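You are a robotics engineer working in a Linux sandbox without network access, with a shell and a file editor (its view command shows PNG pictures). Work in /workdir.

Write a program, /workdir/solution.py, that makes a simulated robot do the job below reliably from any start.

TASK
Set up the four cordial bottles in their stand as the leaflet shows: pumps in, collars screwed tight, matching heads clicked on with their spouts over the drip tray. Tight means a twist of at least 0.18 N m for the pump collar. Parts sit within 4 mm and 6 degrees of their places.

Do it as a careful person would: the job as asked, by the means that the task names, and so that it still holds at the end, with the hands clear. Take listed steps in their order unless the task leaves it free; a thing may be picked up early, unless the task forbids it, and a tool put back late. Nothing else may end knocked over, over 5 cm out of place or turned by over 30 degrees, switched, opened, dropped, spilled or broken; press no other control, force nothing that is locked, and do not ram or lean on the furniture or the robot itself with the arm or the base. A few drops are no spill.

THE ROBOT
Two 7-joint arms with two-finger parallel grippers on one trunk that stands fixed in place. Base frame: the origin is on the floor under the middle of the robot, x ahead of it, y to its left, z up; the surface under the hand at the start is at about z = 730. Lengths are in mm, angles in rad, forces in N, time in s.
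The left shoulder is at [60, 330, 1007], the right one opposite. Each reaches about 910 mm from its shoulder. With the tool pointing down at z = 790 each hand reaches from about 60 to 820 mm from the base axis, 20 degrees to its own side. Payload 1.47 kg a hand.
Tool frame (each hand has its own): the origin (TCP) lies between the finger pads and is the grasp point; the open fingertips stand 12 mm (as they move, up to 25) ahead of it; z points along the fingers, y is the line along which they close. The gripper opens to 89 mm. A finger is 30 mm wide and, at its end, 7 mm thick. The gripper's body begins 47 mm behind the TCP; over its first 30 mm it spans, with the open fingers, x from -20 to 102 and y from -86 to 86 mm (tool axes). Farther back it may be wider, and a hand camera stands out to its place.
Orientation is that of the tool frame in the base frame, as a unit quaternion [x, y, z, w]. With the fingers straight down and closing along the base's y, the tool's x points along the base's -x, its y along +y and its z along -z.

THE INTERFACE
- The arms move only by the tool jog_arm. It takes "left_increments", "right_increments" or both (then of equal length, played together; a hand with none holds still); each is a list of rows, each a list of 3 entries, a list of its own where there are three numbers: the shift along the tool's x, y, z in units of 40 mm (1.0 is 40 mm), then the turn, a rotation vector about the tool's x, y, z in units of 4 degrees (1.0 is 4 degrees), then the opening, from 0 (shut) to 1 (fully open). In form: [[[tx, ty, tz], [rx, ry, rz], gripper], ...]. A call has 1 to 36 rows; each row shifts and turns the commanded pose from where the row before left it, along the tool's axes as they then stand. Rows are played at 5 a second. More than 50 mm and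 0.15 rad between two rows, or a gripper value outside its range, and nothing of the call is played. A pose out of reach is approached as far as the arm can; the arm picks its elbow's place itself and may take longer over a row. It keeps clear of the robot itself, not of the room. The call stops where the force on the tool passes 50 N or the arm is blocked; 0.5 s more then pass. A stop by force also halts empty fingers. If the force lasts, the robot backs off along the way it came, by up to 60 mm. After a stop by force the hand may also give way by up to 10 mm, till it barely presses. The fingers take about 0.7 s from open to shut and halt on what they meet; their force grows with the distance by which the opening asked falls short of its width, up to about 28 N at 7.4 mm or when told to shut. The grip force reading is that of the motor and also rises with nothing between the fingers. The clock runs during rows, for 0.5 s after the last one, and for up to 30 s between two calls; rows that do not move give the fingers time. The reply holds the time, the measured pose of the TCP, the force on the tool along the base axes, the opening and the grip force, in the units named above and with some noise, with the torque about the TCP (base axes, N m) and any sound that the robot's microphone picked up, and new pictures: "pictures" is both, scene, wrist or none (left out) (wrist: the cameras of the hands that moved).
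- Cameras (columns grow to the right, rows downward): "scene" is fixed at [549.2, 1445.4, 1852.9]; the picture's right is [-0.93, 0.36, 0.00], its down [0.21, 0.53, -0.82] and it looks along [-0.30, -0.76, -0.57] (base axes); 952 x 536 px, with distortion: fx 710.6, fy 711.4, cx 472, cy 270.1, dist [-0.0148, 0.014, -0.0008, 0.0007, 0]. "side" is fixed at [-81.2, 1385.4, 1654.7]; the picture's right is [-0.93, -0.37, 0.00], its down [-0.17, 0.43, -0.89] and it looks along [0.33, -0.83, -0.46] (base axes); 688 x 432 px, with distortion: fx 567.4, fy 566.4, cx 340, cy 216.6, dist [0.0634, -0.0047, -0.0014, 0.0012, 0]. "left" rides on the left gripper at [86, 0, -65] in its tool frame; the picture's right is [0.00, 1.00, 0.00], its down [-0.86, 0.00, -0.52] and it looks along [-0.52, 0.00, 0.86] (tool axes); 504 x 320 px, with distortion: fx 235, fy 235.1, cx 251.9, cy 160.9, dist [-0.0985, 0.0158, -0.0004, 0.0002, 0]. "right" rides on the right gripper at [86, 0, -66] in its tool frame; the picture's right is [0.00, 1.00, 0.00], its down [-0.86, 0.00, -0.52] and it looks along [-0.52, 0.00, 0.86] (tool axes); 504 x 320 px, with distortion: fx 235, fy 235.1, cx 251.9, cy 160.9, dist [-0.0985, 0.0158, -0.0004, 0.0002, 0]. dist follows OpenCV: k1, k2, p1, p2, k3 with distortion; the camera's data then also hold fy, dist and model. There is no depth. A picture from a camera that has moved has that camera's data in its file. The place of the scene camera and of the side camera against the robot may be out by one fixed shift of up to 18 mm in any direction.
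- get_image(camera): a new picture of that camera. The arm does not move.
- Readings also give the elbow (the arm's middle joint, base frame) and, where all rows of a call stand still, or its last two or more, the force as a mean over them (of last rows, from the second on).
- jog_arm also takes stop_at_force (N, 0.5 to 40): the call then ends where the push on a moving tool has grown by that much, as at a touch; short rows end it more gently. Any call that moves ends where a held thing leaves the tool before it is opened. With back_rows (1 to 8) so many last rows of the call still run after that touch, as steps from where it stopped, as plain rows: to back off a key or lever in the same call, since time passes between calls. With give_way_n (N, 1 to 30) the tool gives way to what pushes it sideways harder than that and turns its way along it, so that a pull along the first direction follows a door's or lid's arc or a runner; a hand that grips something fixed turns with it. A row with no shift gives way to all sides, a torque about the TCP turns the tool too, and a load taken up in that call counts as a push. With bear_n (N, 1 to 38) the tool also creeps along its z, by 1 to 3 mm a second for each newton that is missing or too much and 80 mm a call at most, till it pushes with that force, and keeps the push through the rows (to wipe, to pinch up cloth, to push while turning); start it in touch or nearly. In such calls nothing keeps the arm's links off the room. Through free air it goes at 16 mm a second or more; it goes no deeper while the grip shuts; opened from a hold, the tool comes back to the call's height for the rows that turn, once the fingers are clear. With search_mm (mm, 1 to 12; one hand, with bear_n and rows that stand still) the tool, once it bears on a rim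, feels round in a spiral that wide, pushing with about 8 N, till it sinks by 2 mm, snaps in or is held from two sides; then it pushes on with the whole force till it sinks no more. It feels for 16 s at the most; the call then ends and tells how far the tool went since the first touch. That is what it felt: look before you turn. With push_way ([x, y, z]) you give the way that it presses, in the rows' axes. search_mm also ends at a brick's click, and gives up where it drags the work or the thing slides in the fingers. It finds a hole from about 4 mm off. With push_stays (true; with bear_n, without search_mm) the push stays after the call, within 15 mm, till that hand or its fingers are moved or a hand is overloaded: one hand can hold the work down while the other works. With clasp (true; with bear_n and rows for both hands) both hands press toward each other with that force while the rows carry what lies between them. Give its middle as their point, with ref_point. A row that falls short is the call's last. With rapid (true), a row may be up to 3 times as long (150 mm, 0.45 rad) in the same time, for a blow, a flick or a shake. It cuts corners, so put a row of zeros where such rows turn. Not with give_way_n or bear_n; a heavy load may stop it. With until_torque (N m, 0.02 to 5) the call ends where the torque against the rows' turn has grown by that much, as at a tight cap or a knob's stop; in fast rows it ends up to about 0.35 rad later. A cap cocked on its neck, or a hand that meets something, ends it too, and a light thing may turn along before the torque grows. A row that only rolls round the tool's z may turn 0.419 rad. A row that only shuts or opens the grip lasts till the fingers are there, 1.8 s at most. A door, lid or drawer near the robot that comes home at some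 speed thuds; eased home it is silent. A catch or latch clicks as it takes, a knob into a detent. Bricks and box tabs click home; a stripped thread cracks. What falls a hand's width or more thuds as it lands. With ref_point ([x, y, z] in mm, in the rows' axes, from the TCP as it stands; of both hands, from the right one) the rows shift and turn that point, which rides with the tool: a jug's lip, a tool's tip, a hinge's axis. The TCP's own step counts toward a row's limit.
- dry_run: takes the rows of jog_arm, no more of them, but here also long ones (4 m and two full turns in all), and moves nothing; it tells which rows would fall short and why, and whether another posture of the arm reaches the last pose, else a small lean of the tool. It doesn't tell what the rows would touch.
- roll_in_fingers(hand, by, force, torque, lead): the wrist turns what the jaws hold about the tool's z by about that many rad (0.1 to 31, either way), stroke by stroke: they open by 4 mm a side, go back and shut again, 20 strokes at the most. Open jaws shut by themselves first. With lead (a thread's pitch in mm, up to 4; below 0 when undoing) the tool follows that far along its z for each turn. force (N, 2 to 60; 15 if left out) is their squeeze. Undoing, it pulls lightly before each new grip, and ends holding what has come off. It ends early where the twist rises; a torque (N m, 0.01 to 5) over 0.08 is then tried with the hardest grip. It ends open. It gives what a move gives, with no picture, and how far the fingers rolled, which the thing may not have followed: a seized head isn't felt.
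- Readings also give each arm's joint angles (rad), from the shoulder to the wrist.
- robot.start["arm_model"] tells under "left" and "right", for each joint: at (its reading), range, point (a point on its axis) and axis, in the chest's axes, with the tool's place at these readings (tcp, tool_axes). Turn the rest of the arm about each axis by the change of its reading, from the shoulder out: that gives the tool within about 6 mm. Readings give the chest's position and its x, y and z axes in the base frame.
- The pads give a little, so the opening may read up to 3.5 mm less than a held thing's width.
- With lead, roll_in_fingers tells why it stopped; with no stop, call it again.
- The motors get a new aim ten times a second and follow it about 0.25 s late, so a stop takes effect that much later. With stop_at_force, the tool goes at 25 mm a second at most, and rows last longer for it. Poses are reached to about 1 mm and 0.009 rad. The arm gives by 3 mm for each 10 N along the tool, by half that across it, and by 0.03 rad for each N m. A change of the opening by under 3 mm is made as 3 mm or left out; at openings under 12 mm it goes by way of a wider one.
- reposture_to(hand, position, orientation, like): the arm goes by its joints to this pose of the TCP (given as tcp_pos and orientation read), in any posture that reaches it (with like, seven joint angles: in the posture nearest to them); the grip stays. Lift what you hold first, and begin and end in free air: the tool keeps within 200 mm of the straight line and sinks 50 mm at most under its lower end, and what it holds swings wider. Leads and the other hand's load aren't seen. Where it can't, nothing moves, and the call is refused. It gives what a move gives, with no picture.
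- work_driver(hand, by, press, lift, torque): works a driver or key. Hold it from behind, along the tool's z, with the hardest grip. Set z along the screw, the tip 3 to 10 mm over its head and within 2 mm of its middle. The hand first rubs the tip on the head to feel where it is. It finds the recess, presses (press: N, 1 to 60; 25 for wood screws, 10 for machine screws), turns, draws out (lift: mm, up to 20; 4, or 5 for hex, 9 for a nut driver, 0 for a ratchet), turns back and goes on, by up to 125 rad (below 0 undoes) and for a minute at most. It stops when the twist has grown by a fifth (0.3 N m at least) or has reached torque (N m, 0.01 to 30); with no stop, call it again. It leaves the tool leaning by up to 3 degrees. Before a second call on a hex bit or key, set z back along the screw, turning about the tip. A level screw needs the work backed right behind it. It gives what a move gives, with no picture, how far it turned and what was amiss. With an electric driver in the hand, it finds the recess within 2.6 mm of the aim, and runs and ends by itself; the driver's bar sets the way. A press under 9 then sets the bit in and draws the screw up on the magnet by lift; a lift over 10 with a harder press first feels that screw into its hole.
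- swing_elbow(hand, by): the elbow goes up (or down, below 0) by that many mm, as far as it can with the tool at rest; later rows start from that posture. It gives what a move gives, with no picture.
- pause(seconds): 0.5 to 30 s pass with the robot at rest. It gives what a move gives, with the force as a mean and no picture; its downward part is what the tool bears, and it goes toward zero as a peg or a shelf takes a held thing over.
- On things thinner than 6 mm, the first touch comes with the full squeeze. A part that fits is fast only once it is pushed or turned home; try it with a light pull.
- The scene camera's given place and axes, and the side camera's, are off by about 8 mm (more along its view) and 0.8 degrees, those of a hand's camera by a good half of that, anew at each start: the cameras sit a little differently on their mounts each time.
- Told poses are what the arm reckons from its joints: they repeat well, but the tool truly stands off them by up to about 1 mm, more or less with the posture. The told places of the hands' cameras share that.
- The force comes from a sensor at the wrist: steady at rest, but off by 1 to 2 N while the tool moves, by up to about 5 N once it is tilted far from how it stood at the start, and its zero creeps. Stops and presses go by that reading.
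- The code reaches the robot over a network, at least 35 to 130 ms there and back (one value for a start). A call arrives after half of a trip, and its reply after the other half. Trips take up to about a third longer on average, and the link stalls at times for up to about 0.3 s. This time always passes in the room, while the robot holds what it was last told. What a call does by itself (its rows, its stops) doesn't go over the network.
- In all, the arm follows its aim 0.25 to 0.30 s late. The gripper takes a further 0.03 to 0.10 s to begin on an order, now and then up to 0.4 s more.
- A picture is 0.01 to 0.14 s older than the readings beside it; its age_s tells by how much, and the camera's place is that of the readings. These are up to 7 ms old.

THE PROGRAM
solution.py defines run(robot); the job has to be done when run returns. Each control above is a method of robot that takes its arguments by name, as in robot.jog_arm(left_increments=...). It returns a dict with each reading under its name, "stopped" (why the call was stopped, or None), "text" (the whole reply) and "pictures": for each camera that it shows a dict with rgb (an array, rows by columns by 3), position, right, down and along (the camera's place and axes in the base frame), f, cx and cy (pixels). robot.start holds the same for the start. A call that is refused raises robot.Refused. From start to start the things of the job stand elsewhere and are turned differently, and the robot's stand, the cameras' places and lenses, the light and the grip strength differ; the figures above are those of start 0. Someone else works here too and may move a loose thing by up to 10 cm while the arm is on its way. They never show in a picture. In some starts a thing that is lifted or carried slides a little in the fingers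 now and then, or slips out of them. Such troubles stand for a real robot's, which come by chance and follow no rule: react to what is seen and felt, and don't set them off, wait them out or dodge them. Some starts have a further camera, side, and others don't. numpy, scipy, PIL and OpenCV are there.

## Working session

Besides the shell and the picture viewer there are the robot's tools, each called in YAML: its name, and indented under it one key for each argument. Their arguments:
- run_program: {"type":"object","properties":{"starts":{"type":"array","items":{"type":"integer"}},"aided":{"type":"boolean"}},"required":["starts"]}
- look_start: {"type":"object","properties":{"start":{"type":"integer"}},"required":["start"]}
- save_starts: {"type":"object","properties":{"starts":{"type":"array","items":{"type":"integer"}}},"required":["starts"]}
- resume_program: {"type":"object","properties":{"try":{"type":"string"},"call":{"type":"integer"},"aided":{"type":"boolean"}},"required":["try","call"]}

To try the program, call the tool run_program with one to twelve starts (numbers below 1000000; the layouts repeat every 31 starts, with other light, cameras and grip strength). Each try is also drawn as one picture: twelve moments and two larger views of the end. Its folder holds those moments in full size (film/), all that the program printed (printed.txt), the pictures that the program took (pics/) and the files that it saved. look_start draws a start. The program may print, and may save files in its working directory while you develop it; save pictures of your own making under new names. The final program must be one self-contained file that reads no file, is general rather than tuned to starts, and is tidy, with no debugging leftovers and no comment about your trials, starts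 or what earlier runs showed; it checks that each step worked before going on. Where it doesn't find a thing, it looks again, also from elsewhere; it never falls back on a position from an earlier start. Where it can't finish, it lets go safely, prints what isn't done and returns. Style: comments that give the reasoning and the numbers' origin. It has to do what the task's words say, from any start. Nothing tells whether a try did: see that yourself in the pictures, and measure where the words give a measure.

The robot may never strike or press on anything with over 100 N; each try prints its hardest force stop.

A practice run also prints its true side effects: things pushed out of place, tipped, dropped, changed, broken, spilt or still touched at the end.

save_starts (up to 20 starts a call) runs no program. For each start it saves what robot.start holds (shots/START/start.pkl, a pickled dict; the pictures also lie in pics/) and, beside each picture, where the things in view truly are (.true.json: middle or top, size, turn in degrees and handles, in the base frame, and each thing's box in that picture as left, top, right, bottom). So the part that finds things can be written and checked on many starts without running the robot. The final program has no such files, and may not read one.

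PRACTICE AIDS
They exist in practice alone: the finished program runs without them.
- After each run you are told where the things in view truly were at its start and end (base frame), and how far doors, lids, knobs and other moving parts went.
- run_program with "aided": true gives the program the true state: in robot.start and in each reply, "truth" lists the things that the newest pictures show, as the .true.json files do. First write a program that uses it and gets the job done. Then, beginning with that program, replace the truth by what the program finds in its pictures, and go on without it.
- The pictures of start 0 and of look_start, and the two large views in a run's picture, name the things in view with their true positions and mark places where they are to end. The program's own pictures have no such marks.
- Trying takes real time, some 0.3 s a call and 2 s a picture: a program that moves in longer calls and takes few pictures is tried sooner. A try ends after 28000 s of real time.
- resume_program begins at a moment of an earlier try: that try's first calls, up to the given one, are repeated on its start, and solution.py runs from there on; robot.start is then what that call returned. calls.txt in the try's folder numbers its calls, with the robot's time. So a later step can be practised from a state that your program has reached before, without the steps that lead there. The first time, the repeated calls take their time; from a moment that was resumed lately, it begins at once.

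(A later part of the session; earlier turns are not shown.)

View /workdir/v/a.png

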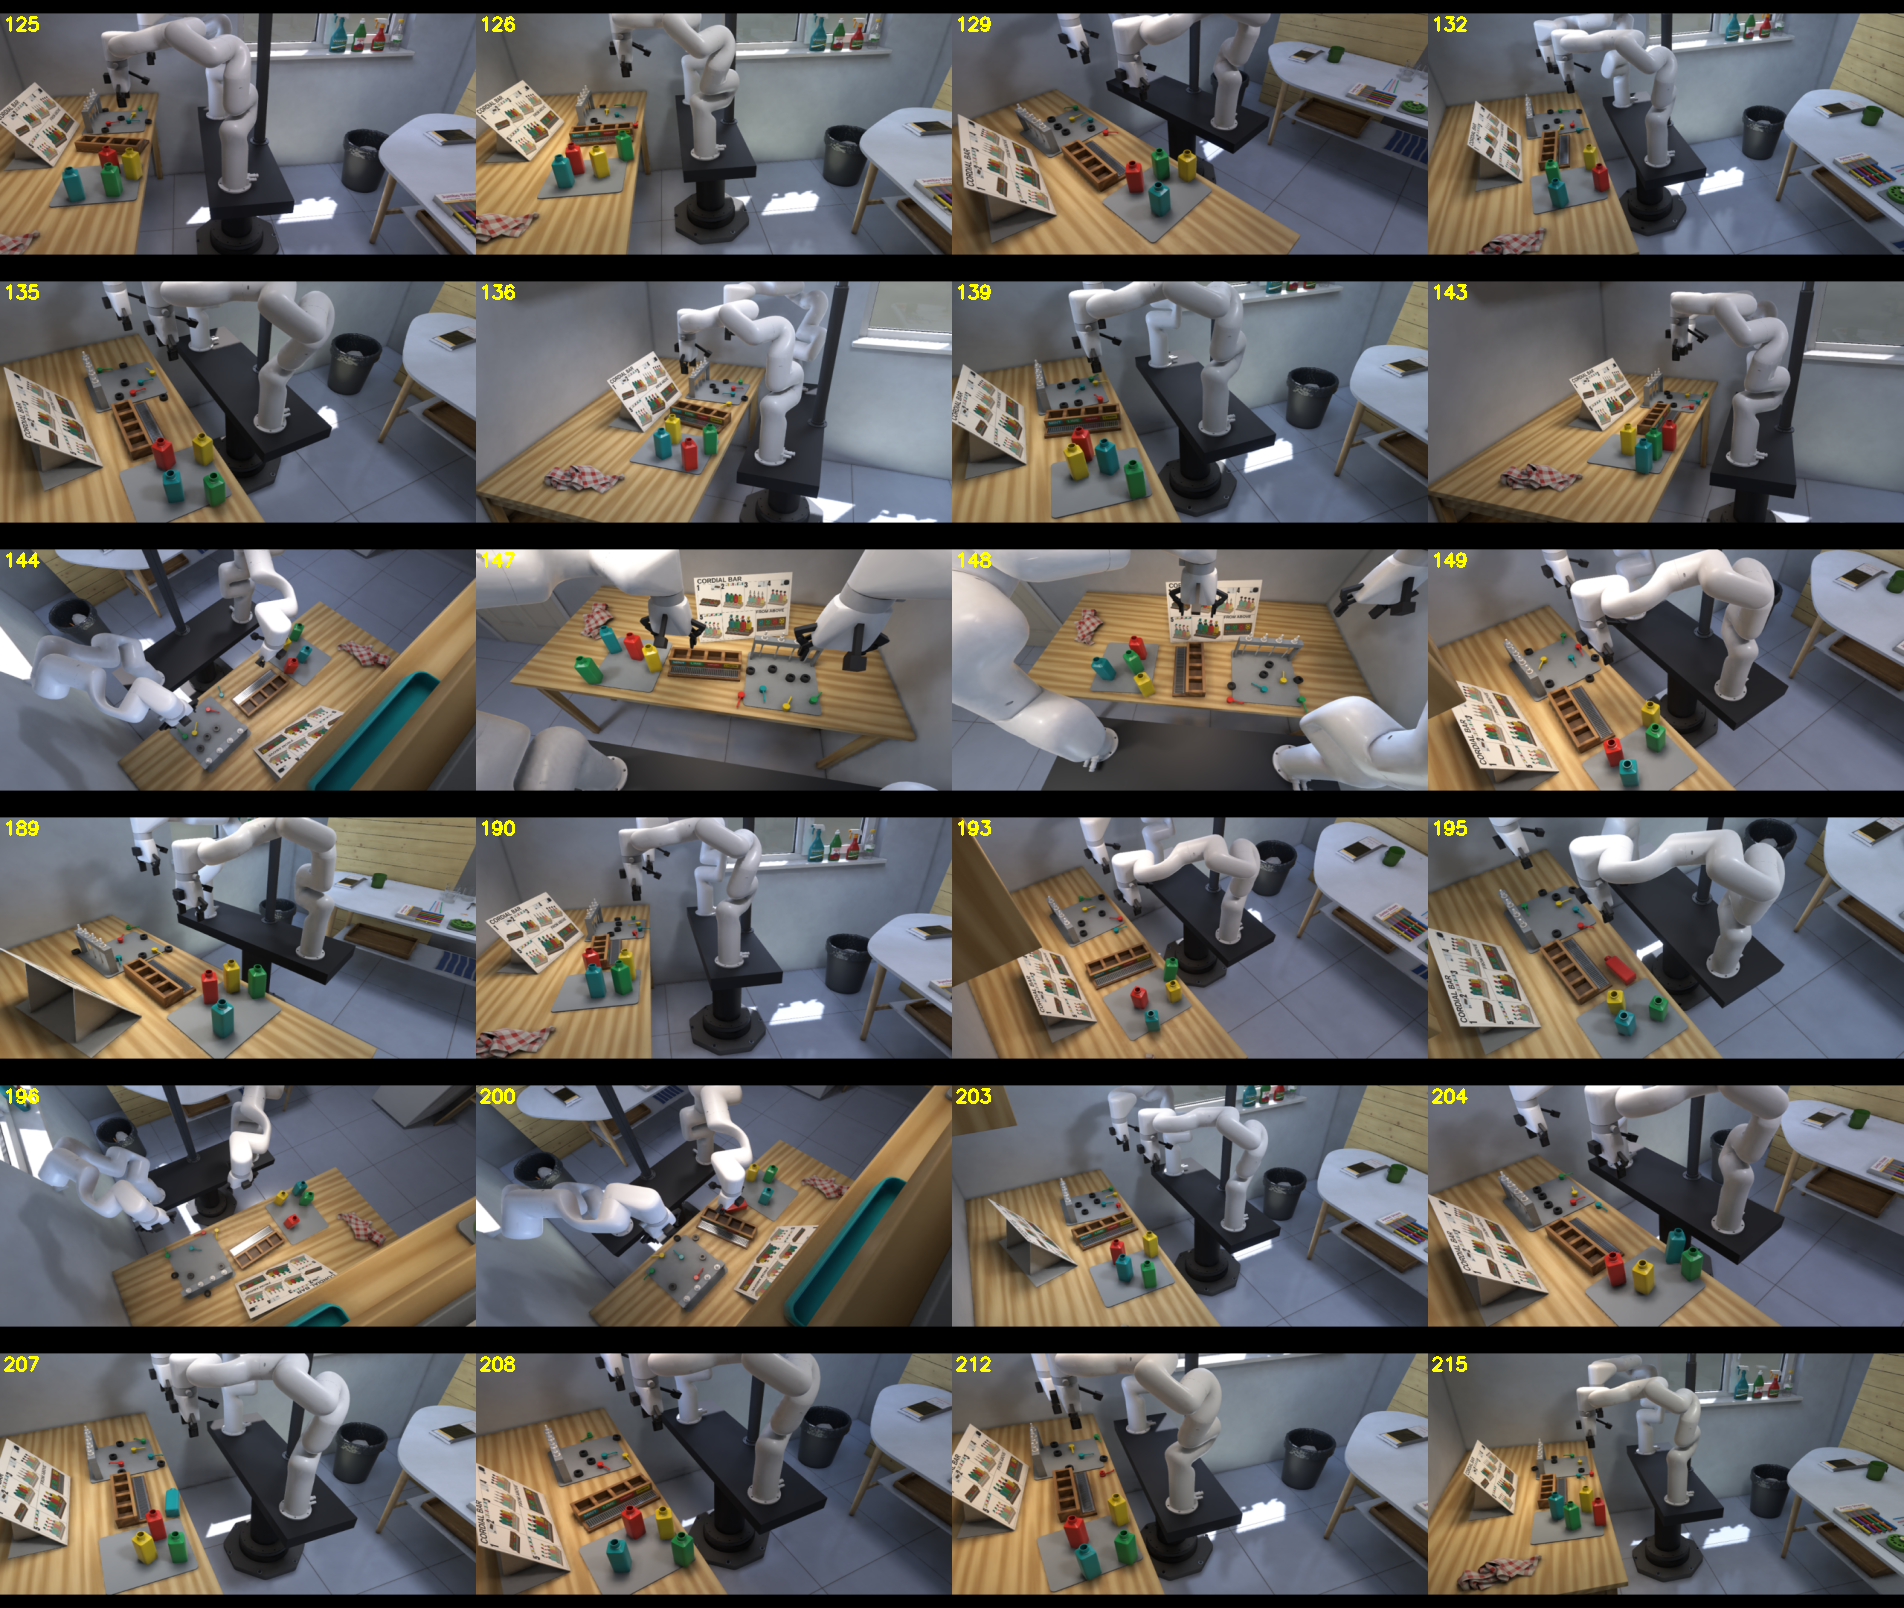

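```bash
cd /workdir && wc -l src/*.py && cat src/p1_shapes.py src/p2_vision.py
```

```text
   83 src/dev.py
  232 src/p1_shapes.py
  400 src/p2_vision.py
  507 src/p3_arm.py
  274 src/p4_hands.py
  385 src/p5_job.py
 1881 total
"""Set up four cordial bottles in their stand: bottles, pumps, collars, heads.

Every thing has a measured model made of convex solids. The same models are
fitted to the edges in the hand cameras' pictures and are used to keep the hands
clear of their surroundings. Lengths are in mm; poses are 4 x 4 matrices.
"""
import collections
import functools
import heapq
import itertools

import cv2
import numpy as np
from scipy.spatial import ConvexHull
from scipy.spatial.transform import Rotation

TABLE = 730.0               # given
MAT = TABLE + 6.0           # top of the two grey mats that the parts come on
UP = np.array([0.0, 0.0, 1.0])


# ---------------------------------------------------------------- poses

def shift(x=0.0, y=0.0, z=0.0):
    pose = np.eye(4)
    pose[:3, 3] = x, y, z
    return pose


def turn(axis, degrees):
    pose = np.eye(4)
    pose[:3, :3] = Rotation.from_euler(axis, degrees, degrees=True).as_matrix()
    return pose


def from_step(step):
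    """The pose for six numbers: a shift and a rotation vector."""
    pose = shift(*step[:3])
    pose[:3, :3] = cv2.Rodrigues(np.asarray(step[3:], float))[0]
    return pose


def to_step(pose):
    return np.r_[pose[:3, 3], Rotation.from_matrix(pose[:3, :3]).as_rotvec()]


def inv(pose):
    return np.linalg.inv(pose)


def apply(pose, points):
    """Points carried by one pose, or by each of a stack of poses."""
    return points @ np.swapaxes(pose[..., :3, :3], -1, -2) + pose[..., None, :3, 3]


def norm(vectors):
    return np.linalg.norm(vectors, axis=-1)


def yaw_of(pose):
    return np.degrees(np.arctan2(pose[1, 0], pose[0, 0]))


def tilt_of(pose):
    return np.degrees(np.arccos(np.clip(pose[2, 2], -1, 1)))


def raised(pose, height, way=UP):
    return shift(*(height * way)) @ pose


def wrap(degrees, period=360.0):
    return (degrees + period / 2) % period - period / 2


DOWN = turn("y", 180)       # fingers down, the camera on the robot's side


# ---------------------------------------------------------------- shapes

class Solid:
    """A convex piece: its corner points and the planes that bound it."""

    def __init__(self, *points):
        self.points = np.vstack(points).astype(float)
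        self.planes = np.unique(ConvexHull(self.points).equations.round(3), axis=0)


def ring(radius, z, half=0.0):
    """A circle, or a square of that half width whose corners have the radius."""
    angle = (np.arange(32) + 0.5) * np.pi / 16
    way = np.c_[np.cos(angle), np.sin(angle)]
    return np.c_[radius * way + max(half - radius, 0) * np.sign(way), np.full(32, z)]


def turned(*profile):
    return Solid(*(ring(radius, z) for radius, z in profile))


def box(xs, ys, zs):
    return Solid(list(itertools.product(xs, ys, zs)))


def rectangle(xs, ys, z):
    return np.array([(xs[i], ys[j], z) for i, j in ((0, 0), (1, 0), (1, 1), (0, 1))], float)


def disc(centre, axis, radius):
    across = np.linalg.svd([axis])[2][1:]
    return centre + ring(radius, 0)[::2, :2] @ across


def rod(start, end, radius):
    axis = np.subtract(end, start)
    return Solid(disc(start, axis, radius), disc(end, axis, radius))


class Shape:
    """Solids, closed lines for the sharp edges that show inside their outline, and
    finer lines that only show in the hand."""

    def __init__(self, solids, lines=(), fine=()):
        self.solids, self.lines, self.fine = solids, lines, fine
        self.points = np.vstack([solid.points for solid in solids])
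        self.low, self.high = self.points.min(0), self.points.max(0)

    def skin(self):
        """Points about 9 mm apart on the surface, the corners among them."""
        points = [self.points]
        for solid in self.solids:
            for corners in solid.points[ConvexHull(solid.points).simplices]:
                n = int(norm(corners - np.roll(corners, 1, 0)).max() / 5) + 1
                shares = [(i, j, n - i - j) for i in range(n + 1) for j in range(n + 1 - i)]
                points.append(np.array(shares) @ corners / n)
        points = np.vstack(points)
        return np.vstack([points[np.unique(np.round(points / 9), axis=0, return_index=True)[1]],
                          self.points[np.unique(np.round(self.points / 4), axis=0, return_index=True)[1]]])

    def gap(self, points):
        """How far points are outside the shape at least; below zero inside it."""
        return np.min([(s.planes[:, :3] @ points.T + s.planes[:, 3:]).max(0) for s in self.solids], 0)

    def nearness(self, eye, points, grow):
        """For rays from the eye, the distance to the point over the distance at which
        they meet the grown shape: above 1 it hides the point, at 0 it is missed."""
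        rays, nearest = np.float32(points - eye).T, np.zeros(len(points))
        for solid in self.solids:
            outside = solid.planes[:, :3] @ eye + solid.planes[:, 3] - grow + 1e-5
            cuts = np.float32(solid.planes[:, :3] / -outside[:, None]) @ rays
            enter = cuts[outside > 0].min(0, initial=np.inf)
            leave = cuts[outside < 0].max(0, initial=0)
            nearest = np.maximum(nearest, np.where(enter > leave, enter, 0))
        return nearest


# The sizes below were measured in close, calibrated pictures of each thing.
# Each has its origin under the middle of its foot and z along its axis.
POCKET_X = (-105, -35, 35, 105)     # left to right, seen from the drip tray (-y)
POCKET_Y, POCKET_FLOOR, POCKET_RIM, TRAY = 27.5, 16, 56, 21.5
STAND = Shape([box((-144.1, 144.1), (-11.9, 67), (0, POCKET_RIM)),
               box((-144.1, 144.1), (-67, 0), (0, 16))],
              [rectangle((x - 26.8, x + 26.8), (0.1, 54.9), POCKET_RIM) for x in POCKET_X]
              + [rectangle((-134, 134), (-61.3, -17.5), TRAY)])
SLOT_X = (-93, -31, 31, 93)         # where the rack holds the pumps, 8 above its foot
RACK = Shape([box((-130, 130), (-15, 15), (108, 130)),
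              box((-130, -122), (-15, 15), (0, 109)), box((122, 130), (-15, 15), (0, 109))],
             [rectangle((-130, 130), (-15, 15), 130)])
LEAFLET_LEAN = shift(z=4) @ turn("x", -32)
LEAFLET = Shape([Solid(apply(LEAFLET_LEAN, box(     # many points, as some may be behind a camera
    np.linspace(-213, 213, 9), (0, 4), np.linspace(0, 310, 8)).points))])
BOTTLE = Shape([Solid(ring(5.5, 0, 22.8), ring(8.2, 2.4, 25.5), ring(8.2, 116.4, 25.5), ring(15.8, 123.6)),
                turned((13.4, 120), (13.4, 142))], [ring(10.5, 142), ring(8, 117.7, 23.7)])
PUMP = Shape([turned((3.2, 0), (3.2, 84)), turned((3.2, 78.5), (8.3, 88.3), (8.3, 123)),    # tube, body
              turned((13.1, 121.6), (13.1, 122.6), (12.4, 123.3)),                          # flange
              turned((7.5, 123), (7.5, 140.5), (6.7, 141.3)), turned((4, 140), (4, 161.1), (3, 162.1))],
             [ring(3, 162.1), ring(7.1, 141.1), ring(7.5, 123.3), ring(12.4, 123.3)])
COLLAR = Shape([turned((17.7, 0), (17.7, 17.2), (16.8, 19))], [ring(8.2, 19), ring(14.5, 0)], [ring(16.8, 19)])
HEAD = Shape([turned((10.7, 0), (10.7, 15)), turned((12.8, 13.7), (12.8, 23.3), (11.1, 25)),
              rod((0, -10, 19.4), (0, -50.5, 18.3), 2.85),                      # the spout
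              rod((0, -49.5, 18.3), (0, -55.6, 12.2), 2.85)],
             [ring(4.5, 0)], [ring(11.1, 25), ring(12.8, 23.3)])


def resting(shape, turned_by, span):
    """A way to rest, midway between table and mat height, and the span of yaws that differ."""
    return shift(z=TABLE + 3 - apply(turned_by, shape.points)[:, 2].min()) @ turned_by, span


RESTS = {
    STAND: [(shift(z=TABLE), 360)], LEAFLET: [(shift(z=TABLE), 360)], RACK: [(shift(z=MAT), 180)],
    BOTTLE: [resting(BOTTLE, shift(), 90), resting(BOTTLE, turn("x", 90), 360)],
    PUMP: [(shift(z=MAT + 8), 1), resting(PUMP, turn("x", 85.3), 360)],     # in the rack, or lying
    COLLAR: [resting(COLLAR, turn("y", a), span) for a, span in ((0, 1), (180, 0), (90, 360))],
    HEAD: [resting(HEAD, turn("yx", a), 360) for a in ((0, 0), (180, 0), (82, 10), (-82, 10))]}


def tip_of(width):
    """The fingertips' z: they swing on 55 mm links and stand at 12 when open."""
    return np.sqrt(55.0 ** 2 - (width / 2 - 9) ** 2) - 30.04


def finger_solids(width):
    """For each finger the pad, the plate behind it, the rib on that and the inner link."""
    y, tip, solids = width / 2, tip_of(width), []
    pad = ring(3, 0)[:, :2]
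    pad += np.sign(pad) * (11.6, 15.8) + (0, tip - 20.2)
    for side in (-1, 1):
        solids += [Solid(*(np.insert(pad, 1, side * (y + depth), 1) for depth in (0.1, 3))),
                   box((-15.8, 15.8), (side * (y + 1.9), side * (y + 7.05)), (tip - 39.3, tip - 2.5)),
                   box((-8, 8), (side * (y + 3), side * (y + 13.8)), (tip - 45, tip - 11.8)),
                   link(side, 13.1, (y + 11, tip - 46), (20, -76))]
    return solids


def link(side, half, *pivots):
    return Solid(*(disc((x, side * y, z), (1, 0, 0), 6.1) for x in (-half, half) for y, z in pivots))


@functools.lru_cache(None)
def hand_shape(width):
    """The whole hand at an opening in whole mm, in the tool frame."""
    swing = np.arcsin((width / 2 - 9) / 55) + 0.48
    solids = finger_solids(width) + [
        link(side, 7, (width / 2 + 11, tip_of(width) - 46), (35, -91),
             (35 + 49 * np.sin(swing), -91 + 49 * np.cos(swing))) for side in (-1, 1)]
    body = Solid(*(rectangle((-x, x), (-y, y), z) for x, y, z in (
        (25, 35, -47), (14, 51, -47), (37, 22, -125), (22, 50, -125))), ring(41, -160))
    plug = box((-54, -30), (-16, 16), (-120, -82))
    camera = box((-12, 12), (-12, 12), (-12, 12)).points
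    return Shape(solids + [body, plug, rod((30, 0, -122), (85, 0, -86), 6),
                           Solid(apply(shift(90, 0, -83) @ turn("y", -31), camera))])


class Thing:
    def __init__(self, name, shape, colour=None, pose=None):
        self.name, self.shape, self.colour, self.pose = name, shape, colour, pose
        self.base = None        # the thing that it sits in or on, if any
        self.lay = None         # the pose that it was last picked up from
        self.missed_at = np.zeros(3)    # where a close look last failed to show it

    def at(self, pose):
        return Thing(self.name, self.shape, self.colour, pose)

    def nearness(self, eye, points, grow):
        local = apply(inv(self.pose), np.vstack([eye, points]))
        return self.shape.nearness(local[0], local[1:], grow)

    @property
    def middle(self):
        return apply(self.pose, (self.shape.low + self.shape.high)[None] / 2)[0]

    @property
    def lowest(self):
        return apply(self.pose, self.shape.points)[:, 2].min()

    @property
    def radius(self):
        return norm(self.shape.high - self.shape.low) / 2


# ---------------------------------------------------------------- pictures

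FOCAL, CANVAS = 235.0, np.array([568, 352])     # pinhole that holds a hand camera's picture
PINHOLE = np.array([[FOCAL, 0, CANVAS[0] / 2], [0, FOCAL, CANVAS[1] / 2], [0, 0, 1]])


def sample(image, pixels):
    if not pixels.size:
        return np.zeros(pixels.shape[:2] + image.shape[2:])
    return cv2.remap(image, pixels.astype(np.float32), None, cv2.INTER_LINEAR)


def ramp(value, zero, one):
    return np.clip((value - zero) / (one - zero), 0, 1)


class View:
    """A hand camera's picture, rid of lens distortion, with the camera's pose."""

    def __init__(self, picture, pose, blockers, gain=1.0):
        lens = np.array([[picture["f"], 0, picture["cx"]],
                         [0, picture.get("fy", picture["f"]), picture["cy"]], [0, 0, 1]])
        source = cv2.initUndistortRectifyMap(lens, np.array(picture.get("dist", np.zeros(5))),
                                             None, PINHOLE, CANVAS, cv2.CV_32FC2)[0]
        rgb = np.float32(picture["rgb"]) / 255
        self.rgb = cv2.remap(rgb, source, None, cv2.INTER_CUBIC, borderMode=cv2.BORDER_REPLICATE)
        self.pose, self.gain = pose, gain
        self.masks = {}
        # The palm can show in the lowest rows.
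        self.clear = sample(np.ones(rgb.shape[:2], np.uint8)[:-20], source)
        for thing in blockers:
            self.clear &= 1 - self.silhouette(thing)
        self.clear = cv2.erode(self.clear, np.ones((5, 5), np.uint8))

    @property
    def eye(self):
        return self.pose[:3, 3]

    def project(self, points):
        local = (points - self.eye) @ self.pose[:3, :3]
        return FOCAL * local[..., :2] / np.maximum(local[..., 2:], 1) + CANVAS / 2

    def ahead(self, points):
        """Those of the points that lie well in front of the camera."""
        return points[(points - self.eye) @ self.pose[:3, 2] > 0.2 * norm(points - self.eye) + 12]

    def silhouette(self, thing):
        image = np.zeros(CANVAS[::-1], np.uint8)
        for solid in thing.shape.solids:
            points = self.ahead(apply(thing.pose, solid.points))
            if len(points):
                hull = cv2.convexHull(np.int32(16 * self.project(points)))
                cv2.fillConvexPoly(image, hull, 1, shift=4)
        return image

    def depth(self, things):
        """The distance from the camera to the nearest of the things, for each pixel."""
        image = np.full(CANVAS[::-1], 1e4, np.float32)
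        for thing in things:
            rows, columns = np.nonzero(self.silhouette(thing))
            rays = np.c_[np.c_[columns, rows] - CANVAS / 2, np.full(len(rows), FOCAL)]
            near = thing.nearness(self.eye, apply(self.pose, rays / norm(rays)[:, None]), 1.0)
            image[rows, columns] = np.minimum(image[rows, columns], 1 / (near + 1e-4))
        return image

    def mask(self, colour):
        """How much each pixel looks like that colour, from 0 to 1."""
        if colour not in self.masks:
            self.masks[colour] = np.float32(colour_mask(self.rgb * self.gain, colour))
        return self.masks[colour]


def colour_mask(rgb, colour):
    """The limits lie between the colours as measured with the table's wood at WOOD:
    hue 3 red, 26 the stand, 35 the table, 47 yellow, 139 green, 181 teal."""
    rgb = np.float32(np.clip(cv2.GaussianBlur(rgb, None, 0.5), 0.01, None))
    hue, saturation, value = cv2.split(cv2.cvtColor(rgb, cv2.COLOR_RGB2HSV))

    def band(centre, half, fade):
        return ramp(abs(wrap(hue - centre)), half + fade, half) * ramp(value * saturation, 0.04, 0.09)

    # Grey things differ from their background only by degree, so these masks are slopes.
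    if colour == "black":
        return 1.6 * ramp(np.log(value), -0.3, -3.0) * ramp(value * saturation, 0.2, 0.07)
    if colour == "white":
        return ramp(np.log(rgb.min(2)), -1.3, -0.1) * ramp(saturation, 0.5, 0.2)
    if colour == "pale":        # white, also in shade or tinged by light from the wood
        return ramp(saturation - 0.1 * band(42, 12, 8), 0.26, 0.16) * ramp(value, 0.15, 0.25)
< truncated lines 358-366 >
...d(centre, half, fade) * ramp(saturation, pale, pale + 0.2)


WOOD = np.array([0.68, 0.55, 0.36])


def white_balance(views):
    """Gains that bring the table's wood, the brighter and redder half of what the
    views show at table height, to WOOD."""
    grid = np.stack(np.meshgrid(np.arange(380, 720, 8), np.arange(-550, 600, 8), TABLE), -1)[:, :, 0]
    rgb = np.vstack([sample(v.rgb, v.project(grid))[sample(v.clear, v.project(grid)) > 0]
                     for v in views])
    rgb = rgb[rgb[:, 1] > np.percentile(rgb[:, 1], 30)]
    redness = rgb[:, 0] / (rgb[:, 2] + 0.01)
    return WOOD / np.median(rgb[redness > np.median(redness)], axis=0)


def outline(thing, view, others=()):
    """Points 2 px apart on a thing's visible edges, with their normals in the
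    picture, and whether they are on its border against the background."""
    points, normals = [np.zeros((0, 3))], [np.zeros((0, 2))]
    lines = [*thing.shape.lines, *(thing.shape.fine if norm(thing.middle - view.eye) < 200 else ())]
    for corners, solid in [(solid.points, True) for solid in thing.shape.solids] + [(line, False) for line in lines]:
        corners = view.ahead(apply(thing.pose, corners))
        if len(corners) < 4:
            continue
        pixels = view.project(corners)
        order = cv2.convexHull(np.float32(pixels), returnPoints=False)[:, 0] if solid \
            else np.arange(len(corners))
        order = np.r_[order, order[0]]
        sides = np.diff(pixels[order], axis=0)
        length = np.r_[0, np.cumsum(norm(sides) + 1e-6)]
        along = np.arange(0, length[-1], 2.0)
        points.append(np.stack([np.interp(along, length, c) for c in corners[order].T], 1))
        normals.append(sides[np.searchsorted(length, along, "right") - 1, ::-1] * (1, -1))
    points, normals = np.vstack(points), np.vstack(normals)
    normals /= norm(normals)[:, None] + 1e-9

    seen = sample(view.clear, view.project(points)[None])[0] > 0
    seen &= thing.nearness(view.eye, points, -0.15) < 1
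    for other in others:
        if other is not thing and in_front(other, thing, view):
            seen &= other.nearness(view.eye, points, 1.0) < 1.02
    points, normals = points[seen], normals[seen]
    beside = points + normals @ view.pose[:3, :2].T * 1.5 / FOCAL * norm(points - view.eye)[:, None]
    return points, normals, thing.nearness(view.eye, beside, 0) == 0


def in_front(other, thing, view):
    ray, offset = thing.middle - view.eye, other.middle - view.eye
    part = np.clip(offset @ ray / (ray @ ray), 0, 1)
    return norm(offset - part * ray) < other.radius + part * thing.radius


# ---------------------------------------------------------------- fitting

class Edges:
    """Edge strength in a picture along the normals through a thing's outline."""

    def __init__(self, thing, view, others, reach, by_colour=False):
        self.view = view
        points, normals, border = outline(thing, view, others)
        glare = thing.shape is COLLAR and norm(thing.middle - view.eye) < 260   # as bright as the mat
        pale = by_colour and thing.shape is PUMP                                # it hardly differs from grey
        by_colour = by_colour and not glare and thing.colour not in ("edge", "white")
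        keep = border if by_colour else np.ones(len(points), bool)
        self.points, self.normals, self.start = points[keep], normals[keep], view.project(points[keep])
        self.offsets = np.arange(-reach - 1, reach + 1.1, 0.5)
        if not keep.any():
            return
        taps = np.arange(-reach - 1.5, reach + 1.6, 0.5)
        pixels = self.start[:, None] + taps[:, None] * self.normals[:, None]
        tangents = self.normals[:, None, ::-1] * (0.7, -0.7)
        image = view.mask(thing.colour) if by_colour else view.rgb
        values = sum(sample(image, pixels + k * tangents) for k in (-1, 0, 1)) / 3
        fall = values[:, :-2] - values[:, 2:]
        self.strength = 0.2 * np.maximum(fall, 0) if by_colour else norm(fall)
        before, here, after = self.strength[:, :-2], self.strength[:, 1:-1], self.strength[:, 2:]
        peak = (here > before) & (here >= after)
        self.peaks = self.offsets[1:-1] + peak * 0.25 * (after - before) \
            / np.maximum(2 * here - before - after, 1e-6)
        # Grain makes steps of up to 0.02 a pixel; from 0.06 on, an edge is plain.
        self.trust = peak * here ** 2 / (here ** 2 + 0.04 ** 2)
        self.appeal = peak * here ** 0.7
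        if pale:
            self.trust *= sample(view.mask("pale"), pixels[:, 2:-2] - 2 * self.normals[:, None])

    def moved(self, motion):
        return ((self.view.project(apply(motion, self.points)) - self.start) * self.normals).sum(-1)

    def match(self, motion, spread):
        """For each point, the way to the likeliest edge, and a weight for it."""
        miss = self.peaks - self.moved(motion)[:, None]
        best = (self.appeal * np.exp(-0.5 * (miss / (1.5 * spread)) ** 2)).argmax(1)
        chosen = np.arange(len(best)), best
        return miss[chosen], self.trust[chosen] / (1 + (miss[chosen] / spread) ** 2)


def fit(sights, frame, sigma, others=(), reach=8):
    """The motion that brings things onto the edges in pictures. `sights` pairs views
    with things at their expected poses, which they may leave together by about `sigma`
    along and about the axes of `frame`. The search narrows from `reach` pixels: first to
    the border of a thing's colour, which is hard to mistake, then to the sharp edges."""
    nudges = np.array([0.05] * 3 + [5e-4] * 3)
    step, prior = np.zeros(6), np.diag(1 / np.square(np.maximum(sigma, 1e-5)))
    first = sights[0][1][0]
    if first.shape in (PUMP, COLLAR):       # their turn about their own axis can't be seen
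        prior[3:, 3:] += 1e8 * np.outer(*[first.pose[:3, 2] @ frame[:3, :3]] * 2)

    def motion(step):
        return frame @ from_step(step) @ inv(frame)

    for pixels in (r for r in (30, 20, 13, 8, 4, 2, 1.2) if r <= reach):
        start, edges = motion(step), []
        for view, things in sights:
            moved = [thing.at(start @ thing.pose) for thing in things]
            edges += [Edges(thing, view, [*others, *moved], pixels, pixels > 2) for thing in moved]
        edges = [e for e in edges if len(e.points)]
        for spread in pixels * np.array([0.8, 0.6, 0.45, 0.35]) if edges else ():
            motions = np.array([motion(step + d) for d in np.vstack([np.zeros(6), np.diag(nudges)])]) @ inv(start)
            moved = np.hstack([e.moved(motions) for e in edges])
            slope = (moved[1:] - moved[0]) / nudges[:, None]
            miss, weight = np.hstack([e.match(motions[0], spread) for e in edges])
            weight /= max(spread, 1) ** 2
            step += np.linalg.solve(slope * weight @ slope.T + prior, slope * weight @ miss - prior @ step)
    return motion(step)


def fitted(thing, views, frame, sigma, others=(), reach=8):
    return thing.at(fit([(view, [thing]) for view in views], frame, sigma, others, reach) @ thing.pose)


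def matched(things, views, others, by_colour=False):
    """The share of the outline of one or more things that lies on edges, or on their colours'
    borders. A match on one side only, as along a mat's edge, is discounted, and twenty
    points count as missed, so that a mere glimpse proves little."""
    total, count = 0.0, 20
    for thing, view in itertools.product(np.atleast_1d(things), views):
        edges = Edges(thing, view, others, 2, by_colour)
        if len(edges.points):
            weight = edges.match(np.eye(4), 1.3 if by_colour else 0.8)[1]
            total += max(weight.sum() - norm((weight - weight.mean()) @ edges.normals), 0)
            count += len(weight)
    return total / count


def agreement(things, views, others):
    """From 0 to 1, how well both edges and colours bear out that the things are there."""
    return np.sqrt(matched(things, views, others) * matched(things, views, others, True))


def spun(part, views, span=180):
    """A fit loses a head's thin spout if that is 10 degrees off. So where the colour shows
    the spout in another direction, this gives the head's pose turned that way, in a list."""
    if part.shape is not HEAD:
        return []
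    yaws, votes = np.arange(-span, span, 2), 0
    poses = np.array([part.pose @ turn("z", yaw) for yaw in yaws])
    for view, (aside, weight) in itertools.product(views, ((0, 2), (-7, -1), (7, -1))):
        pixels = view.project(apply(poses, np.linspace((aside, -26, 19), (aside, -50, 18.3), 9)))
        votes += weight * (sample(view.mask(part.colour), pixels) * sample(view.clear, pixels)).sum(1)
    return [poses[np.argmax(votes)]] if abs(yaws[np.argmax(votes)]) > 4 else []


def settle(part, views, others, reach=8):
    """Fit a part that lies about. It may be tipped from a mat's edge down to the table, which
    makes 11 degrees or more; a fit within 7 degrees of a plain rest is levelled. Pictures
    tell height poorly, so it is only used to choose between the table and a mat."""
    for pixels in (reach, 2):
        part = fitted(part, views, shift(*part.middle), (15, 15, 3, 0.15, 0.15, 0.3), others, pixels)
    upward = max((rest[2, :3] for rest, _ in RESTS[part.shape]), key=lambda up: up @ part.pose[2, :3])
    level = Rotation.align_vectors([UP], [part.pose[:3, :3] @ upward])[0].as_rotvec()
    if plain := norm(level) < np.radians(7):
        part.pose = from_step(np.r_[part.middle, level]) @ shift(*-part.middle) @ part.pose
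    if part.lowest < MAT + 4:
        part.pose = raised(part.pose, (MAT if plain and part.lowest > TABLE + 3 else TABLE) - part.lowest)
    return fitted(part, views, shift(*part.middle), (15, 15, 0, 0, 0, 0.3), others, min(reach, 4))


# ---------------------------------------------------------------- searching

CELL = 4.0
GRID = np.stack(np.meshgrid(np.arange(180, 1140, CELL), np.arange(-760, 800, CELL), indexing="ij"), -1)


@functools.lru_cache(None)
def probes(shape, number):
    """Points in a resting shape and points beside it, as seen from above."""
    rest = RESTS[shape][number][0]
    if shape is RACK:           # grey on grey: known by the edges of its bar alone
        edge = np.array([(x, y, 130) for x in range(-130, 131, 10) for y in (-15, 15)]
                        + [(x, y, 130) for x in (-130, 130) for y in range(-12, 13, 3)])
        return apply(rest, edge), apply(rest, np.vstack([edge * (1.07, 1.6, 1), edge * (0.93, 0.4, 1)]))
    if shape is LEAFLET:        # only its margin is plain white
        margin = np.array([(x, 0, -150) for x in range(-200, 201, 16)]
                          + [(x, 0, z) for x in (-207, 207) for z in range(-140, 0, 14)])
        return [apply(rest @ LEAFLET_LEAN @ shift(z=156), margin * scale) for scale in (1, 1.08)]
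    # The stand's tray is not brown, and a pump's thin tube hardly shows.
    solids = {STAND: shape.solids[:1], PUMP: shape.solids[2 - number:]}.get(shape, shape.solids)
    thing, random = Thing("", Shape(solids), pose=rest), np.random.default_rng(0)
    inner = apply(rest, np.vstack([random.dirichlet(np.full(len(s.points), 2 / len(s.points)),
                                                    48 // len(solids)) @ s.points for s in solids]))
    angle = 2.4 * np.arange(len(inner))

    def walked_out(grow):
        points = inner.copy()
        for _ in range(450):
            within = thing.nearness(1e5 * UP, points, grow) > 0
            points[within, :2] += np.c_[np.cos(angle), np.sin(angle)][within]
        return points

    return np.vstack([inner, walked_out(-1.9)]), walked_out(6)


def search(thing, riders, views, others, wanted, lift):
    """Likely poses for things of this look on the table, or `lift` above it. The pictures
    vote on a grid for the colour, and each way of resting is swept over the votes at all
    turns. Bottles that ride on the thing hide much of it, so their colours count too."""
    depths = [np.where(view.clear, view.depth(others), 0) for view in views]

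    @functools.lru_cache(None)
    def votes(colour, z):
        points = np.float32(np.insert(GRID, 2, z, -1))
        total, count = 0, 0.5   # half a vote against, so that barely seen places lose
        for view, depth in zip(views, depths):
            pixels = view.project(points)
            seen = sample(depth, pixels) > norm(points - view.eye) - 6
            total, count = total + seen * sample(view.mask(colour), pixels), count + seen
        return (np.pad(np.float32(total / count), 75),
                np.pad(np.float32((total + 0.25) / count) ** 2, 75, constant_values=1))

    def mean_vote(points, layer, colour=thing.colour):
        return sum(votes(colour, int(z * CELL))[layer][75 + i:75 + i + len(GRID), 75 + j:75 + j + GRID.shape[1]]
                   for i, j, z in np.int32(np.round(points / CELL))) / len(points)

    for number, (rest, span) in enumerate(RESTS[thing.shape]):
        inner, outer = probes(thing.shape, number)
        middle = inner[:, :2].mean(0)
        peaks = []
        for yaw in np.arange(0, span, np.degrees(2 * CELL / norm(inner[:, :2] - middle).max())):
            spin = turn("z", yaw) @ shift(*-middle, lift)
            score = mean_vote(apply(spin, inner), 0) - np.sqrt(mean_vote(apply(spin, outer), 1))
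            for bottle in (rider for rider in riders if rider.shape is BOTTLE):
                points = apply(spin @ rest @ inv(thing.pose) @ bottle.pose, ring(20, 100)[::4])
                score += mean_vote(points, 0, bottle.colour) / 2
            for _ in range(wanted + 2):
                i, j = np.unravel_index(score.argmax(), score.shape)
                peaks.append((score[i, j], shift(*GRID[i, j]) @ spin))
                cv2.circle(score, (j, i), 6, -9, -1)
        tried = []
        for _, place in sorted(peaks, key=lambda peak: -peak[0]):
            points = apply(place, inner)
            if len(tried) < wanted + 3 and all(norm(points - p).mean() > 25 for p in tried):
                tried.append(points)
                yield place @ rest


def calibrate(views, widths, mount):
    """The camera's true pose on the hand, from how it sees the fingers. It is off the
    told one by some 4 mm and 0.3 degrees along and about each axis."""
    fingers = [[Thing("fingers", Shape(finger_solids(w)), "black", np.eye(4))] for w in widths]
    return inv(fit(list(zip(views, fingers)), mount, [4] * 3 + [0.005] * 3, reach=30)) @ mount


def true_up(views, things, mount):
    """The fingers fix the camera's direction only roughly. Things of known height, seen
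    from opposite sides, correct it. The views are changed to suit."""
    tools = [view.pose @ inv(mount) for view in views]
    for view in views:
        view.pose = mount
    sights = [(view, [thing.at(inv(tool) @ thing.pose) for thing in things]) for view, tool in zip(views, tools)]
    mount = inv(fit(sights, shift(z=10), (0, 0, 0, 0.005, 0.005, 0.005), reach=4)) @ mount
    for view, tool in zip(views, tools):
        view.pose = tool @ mount
    return mount
```

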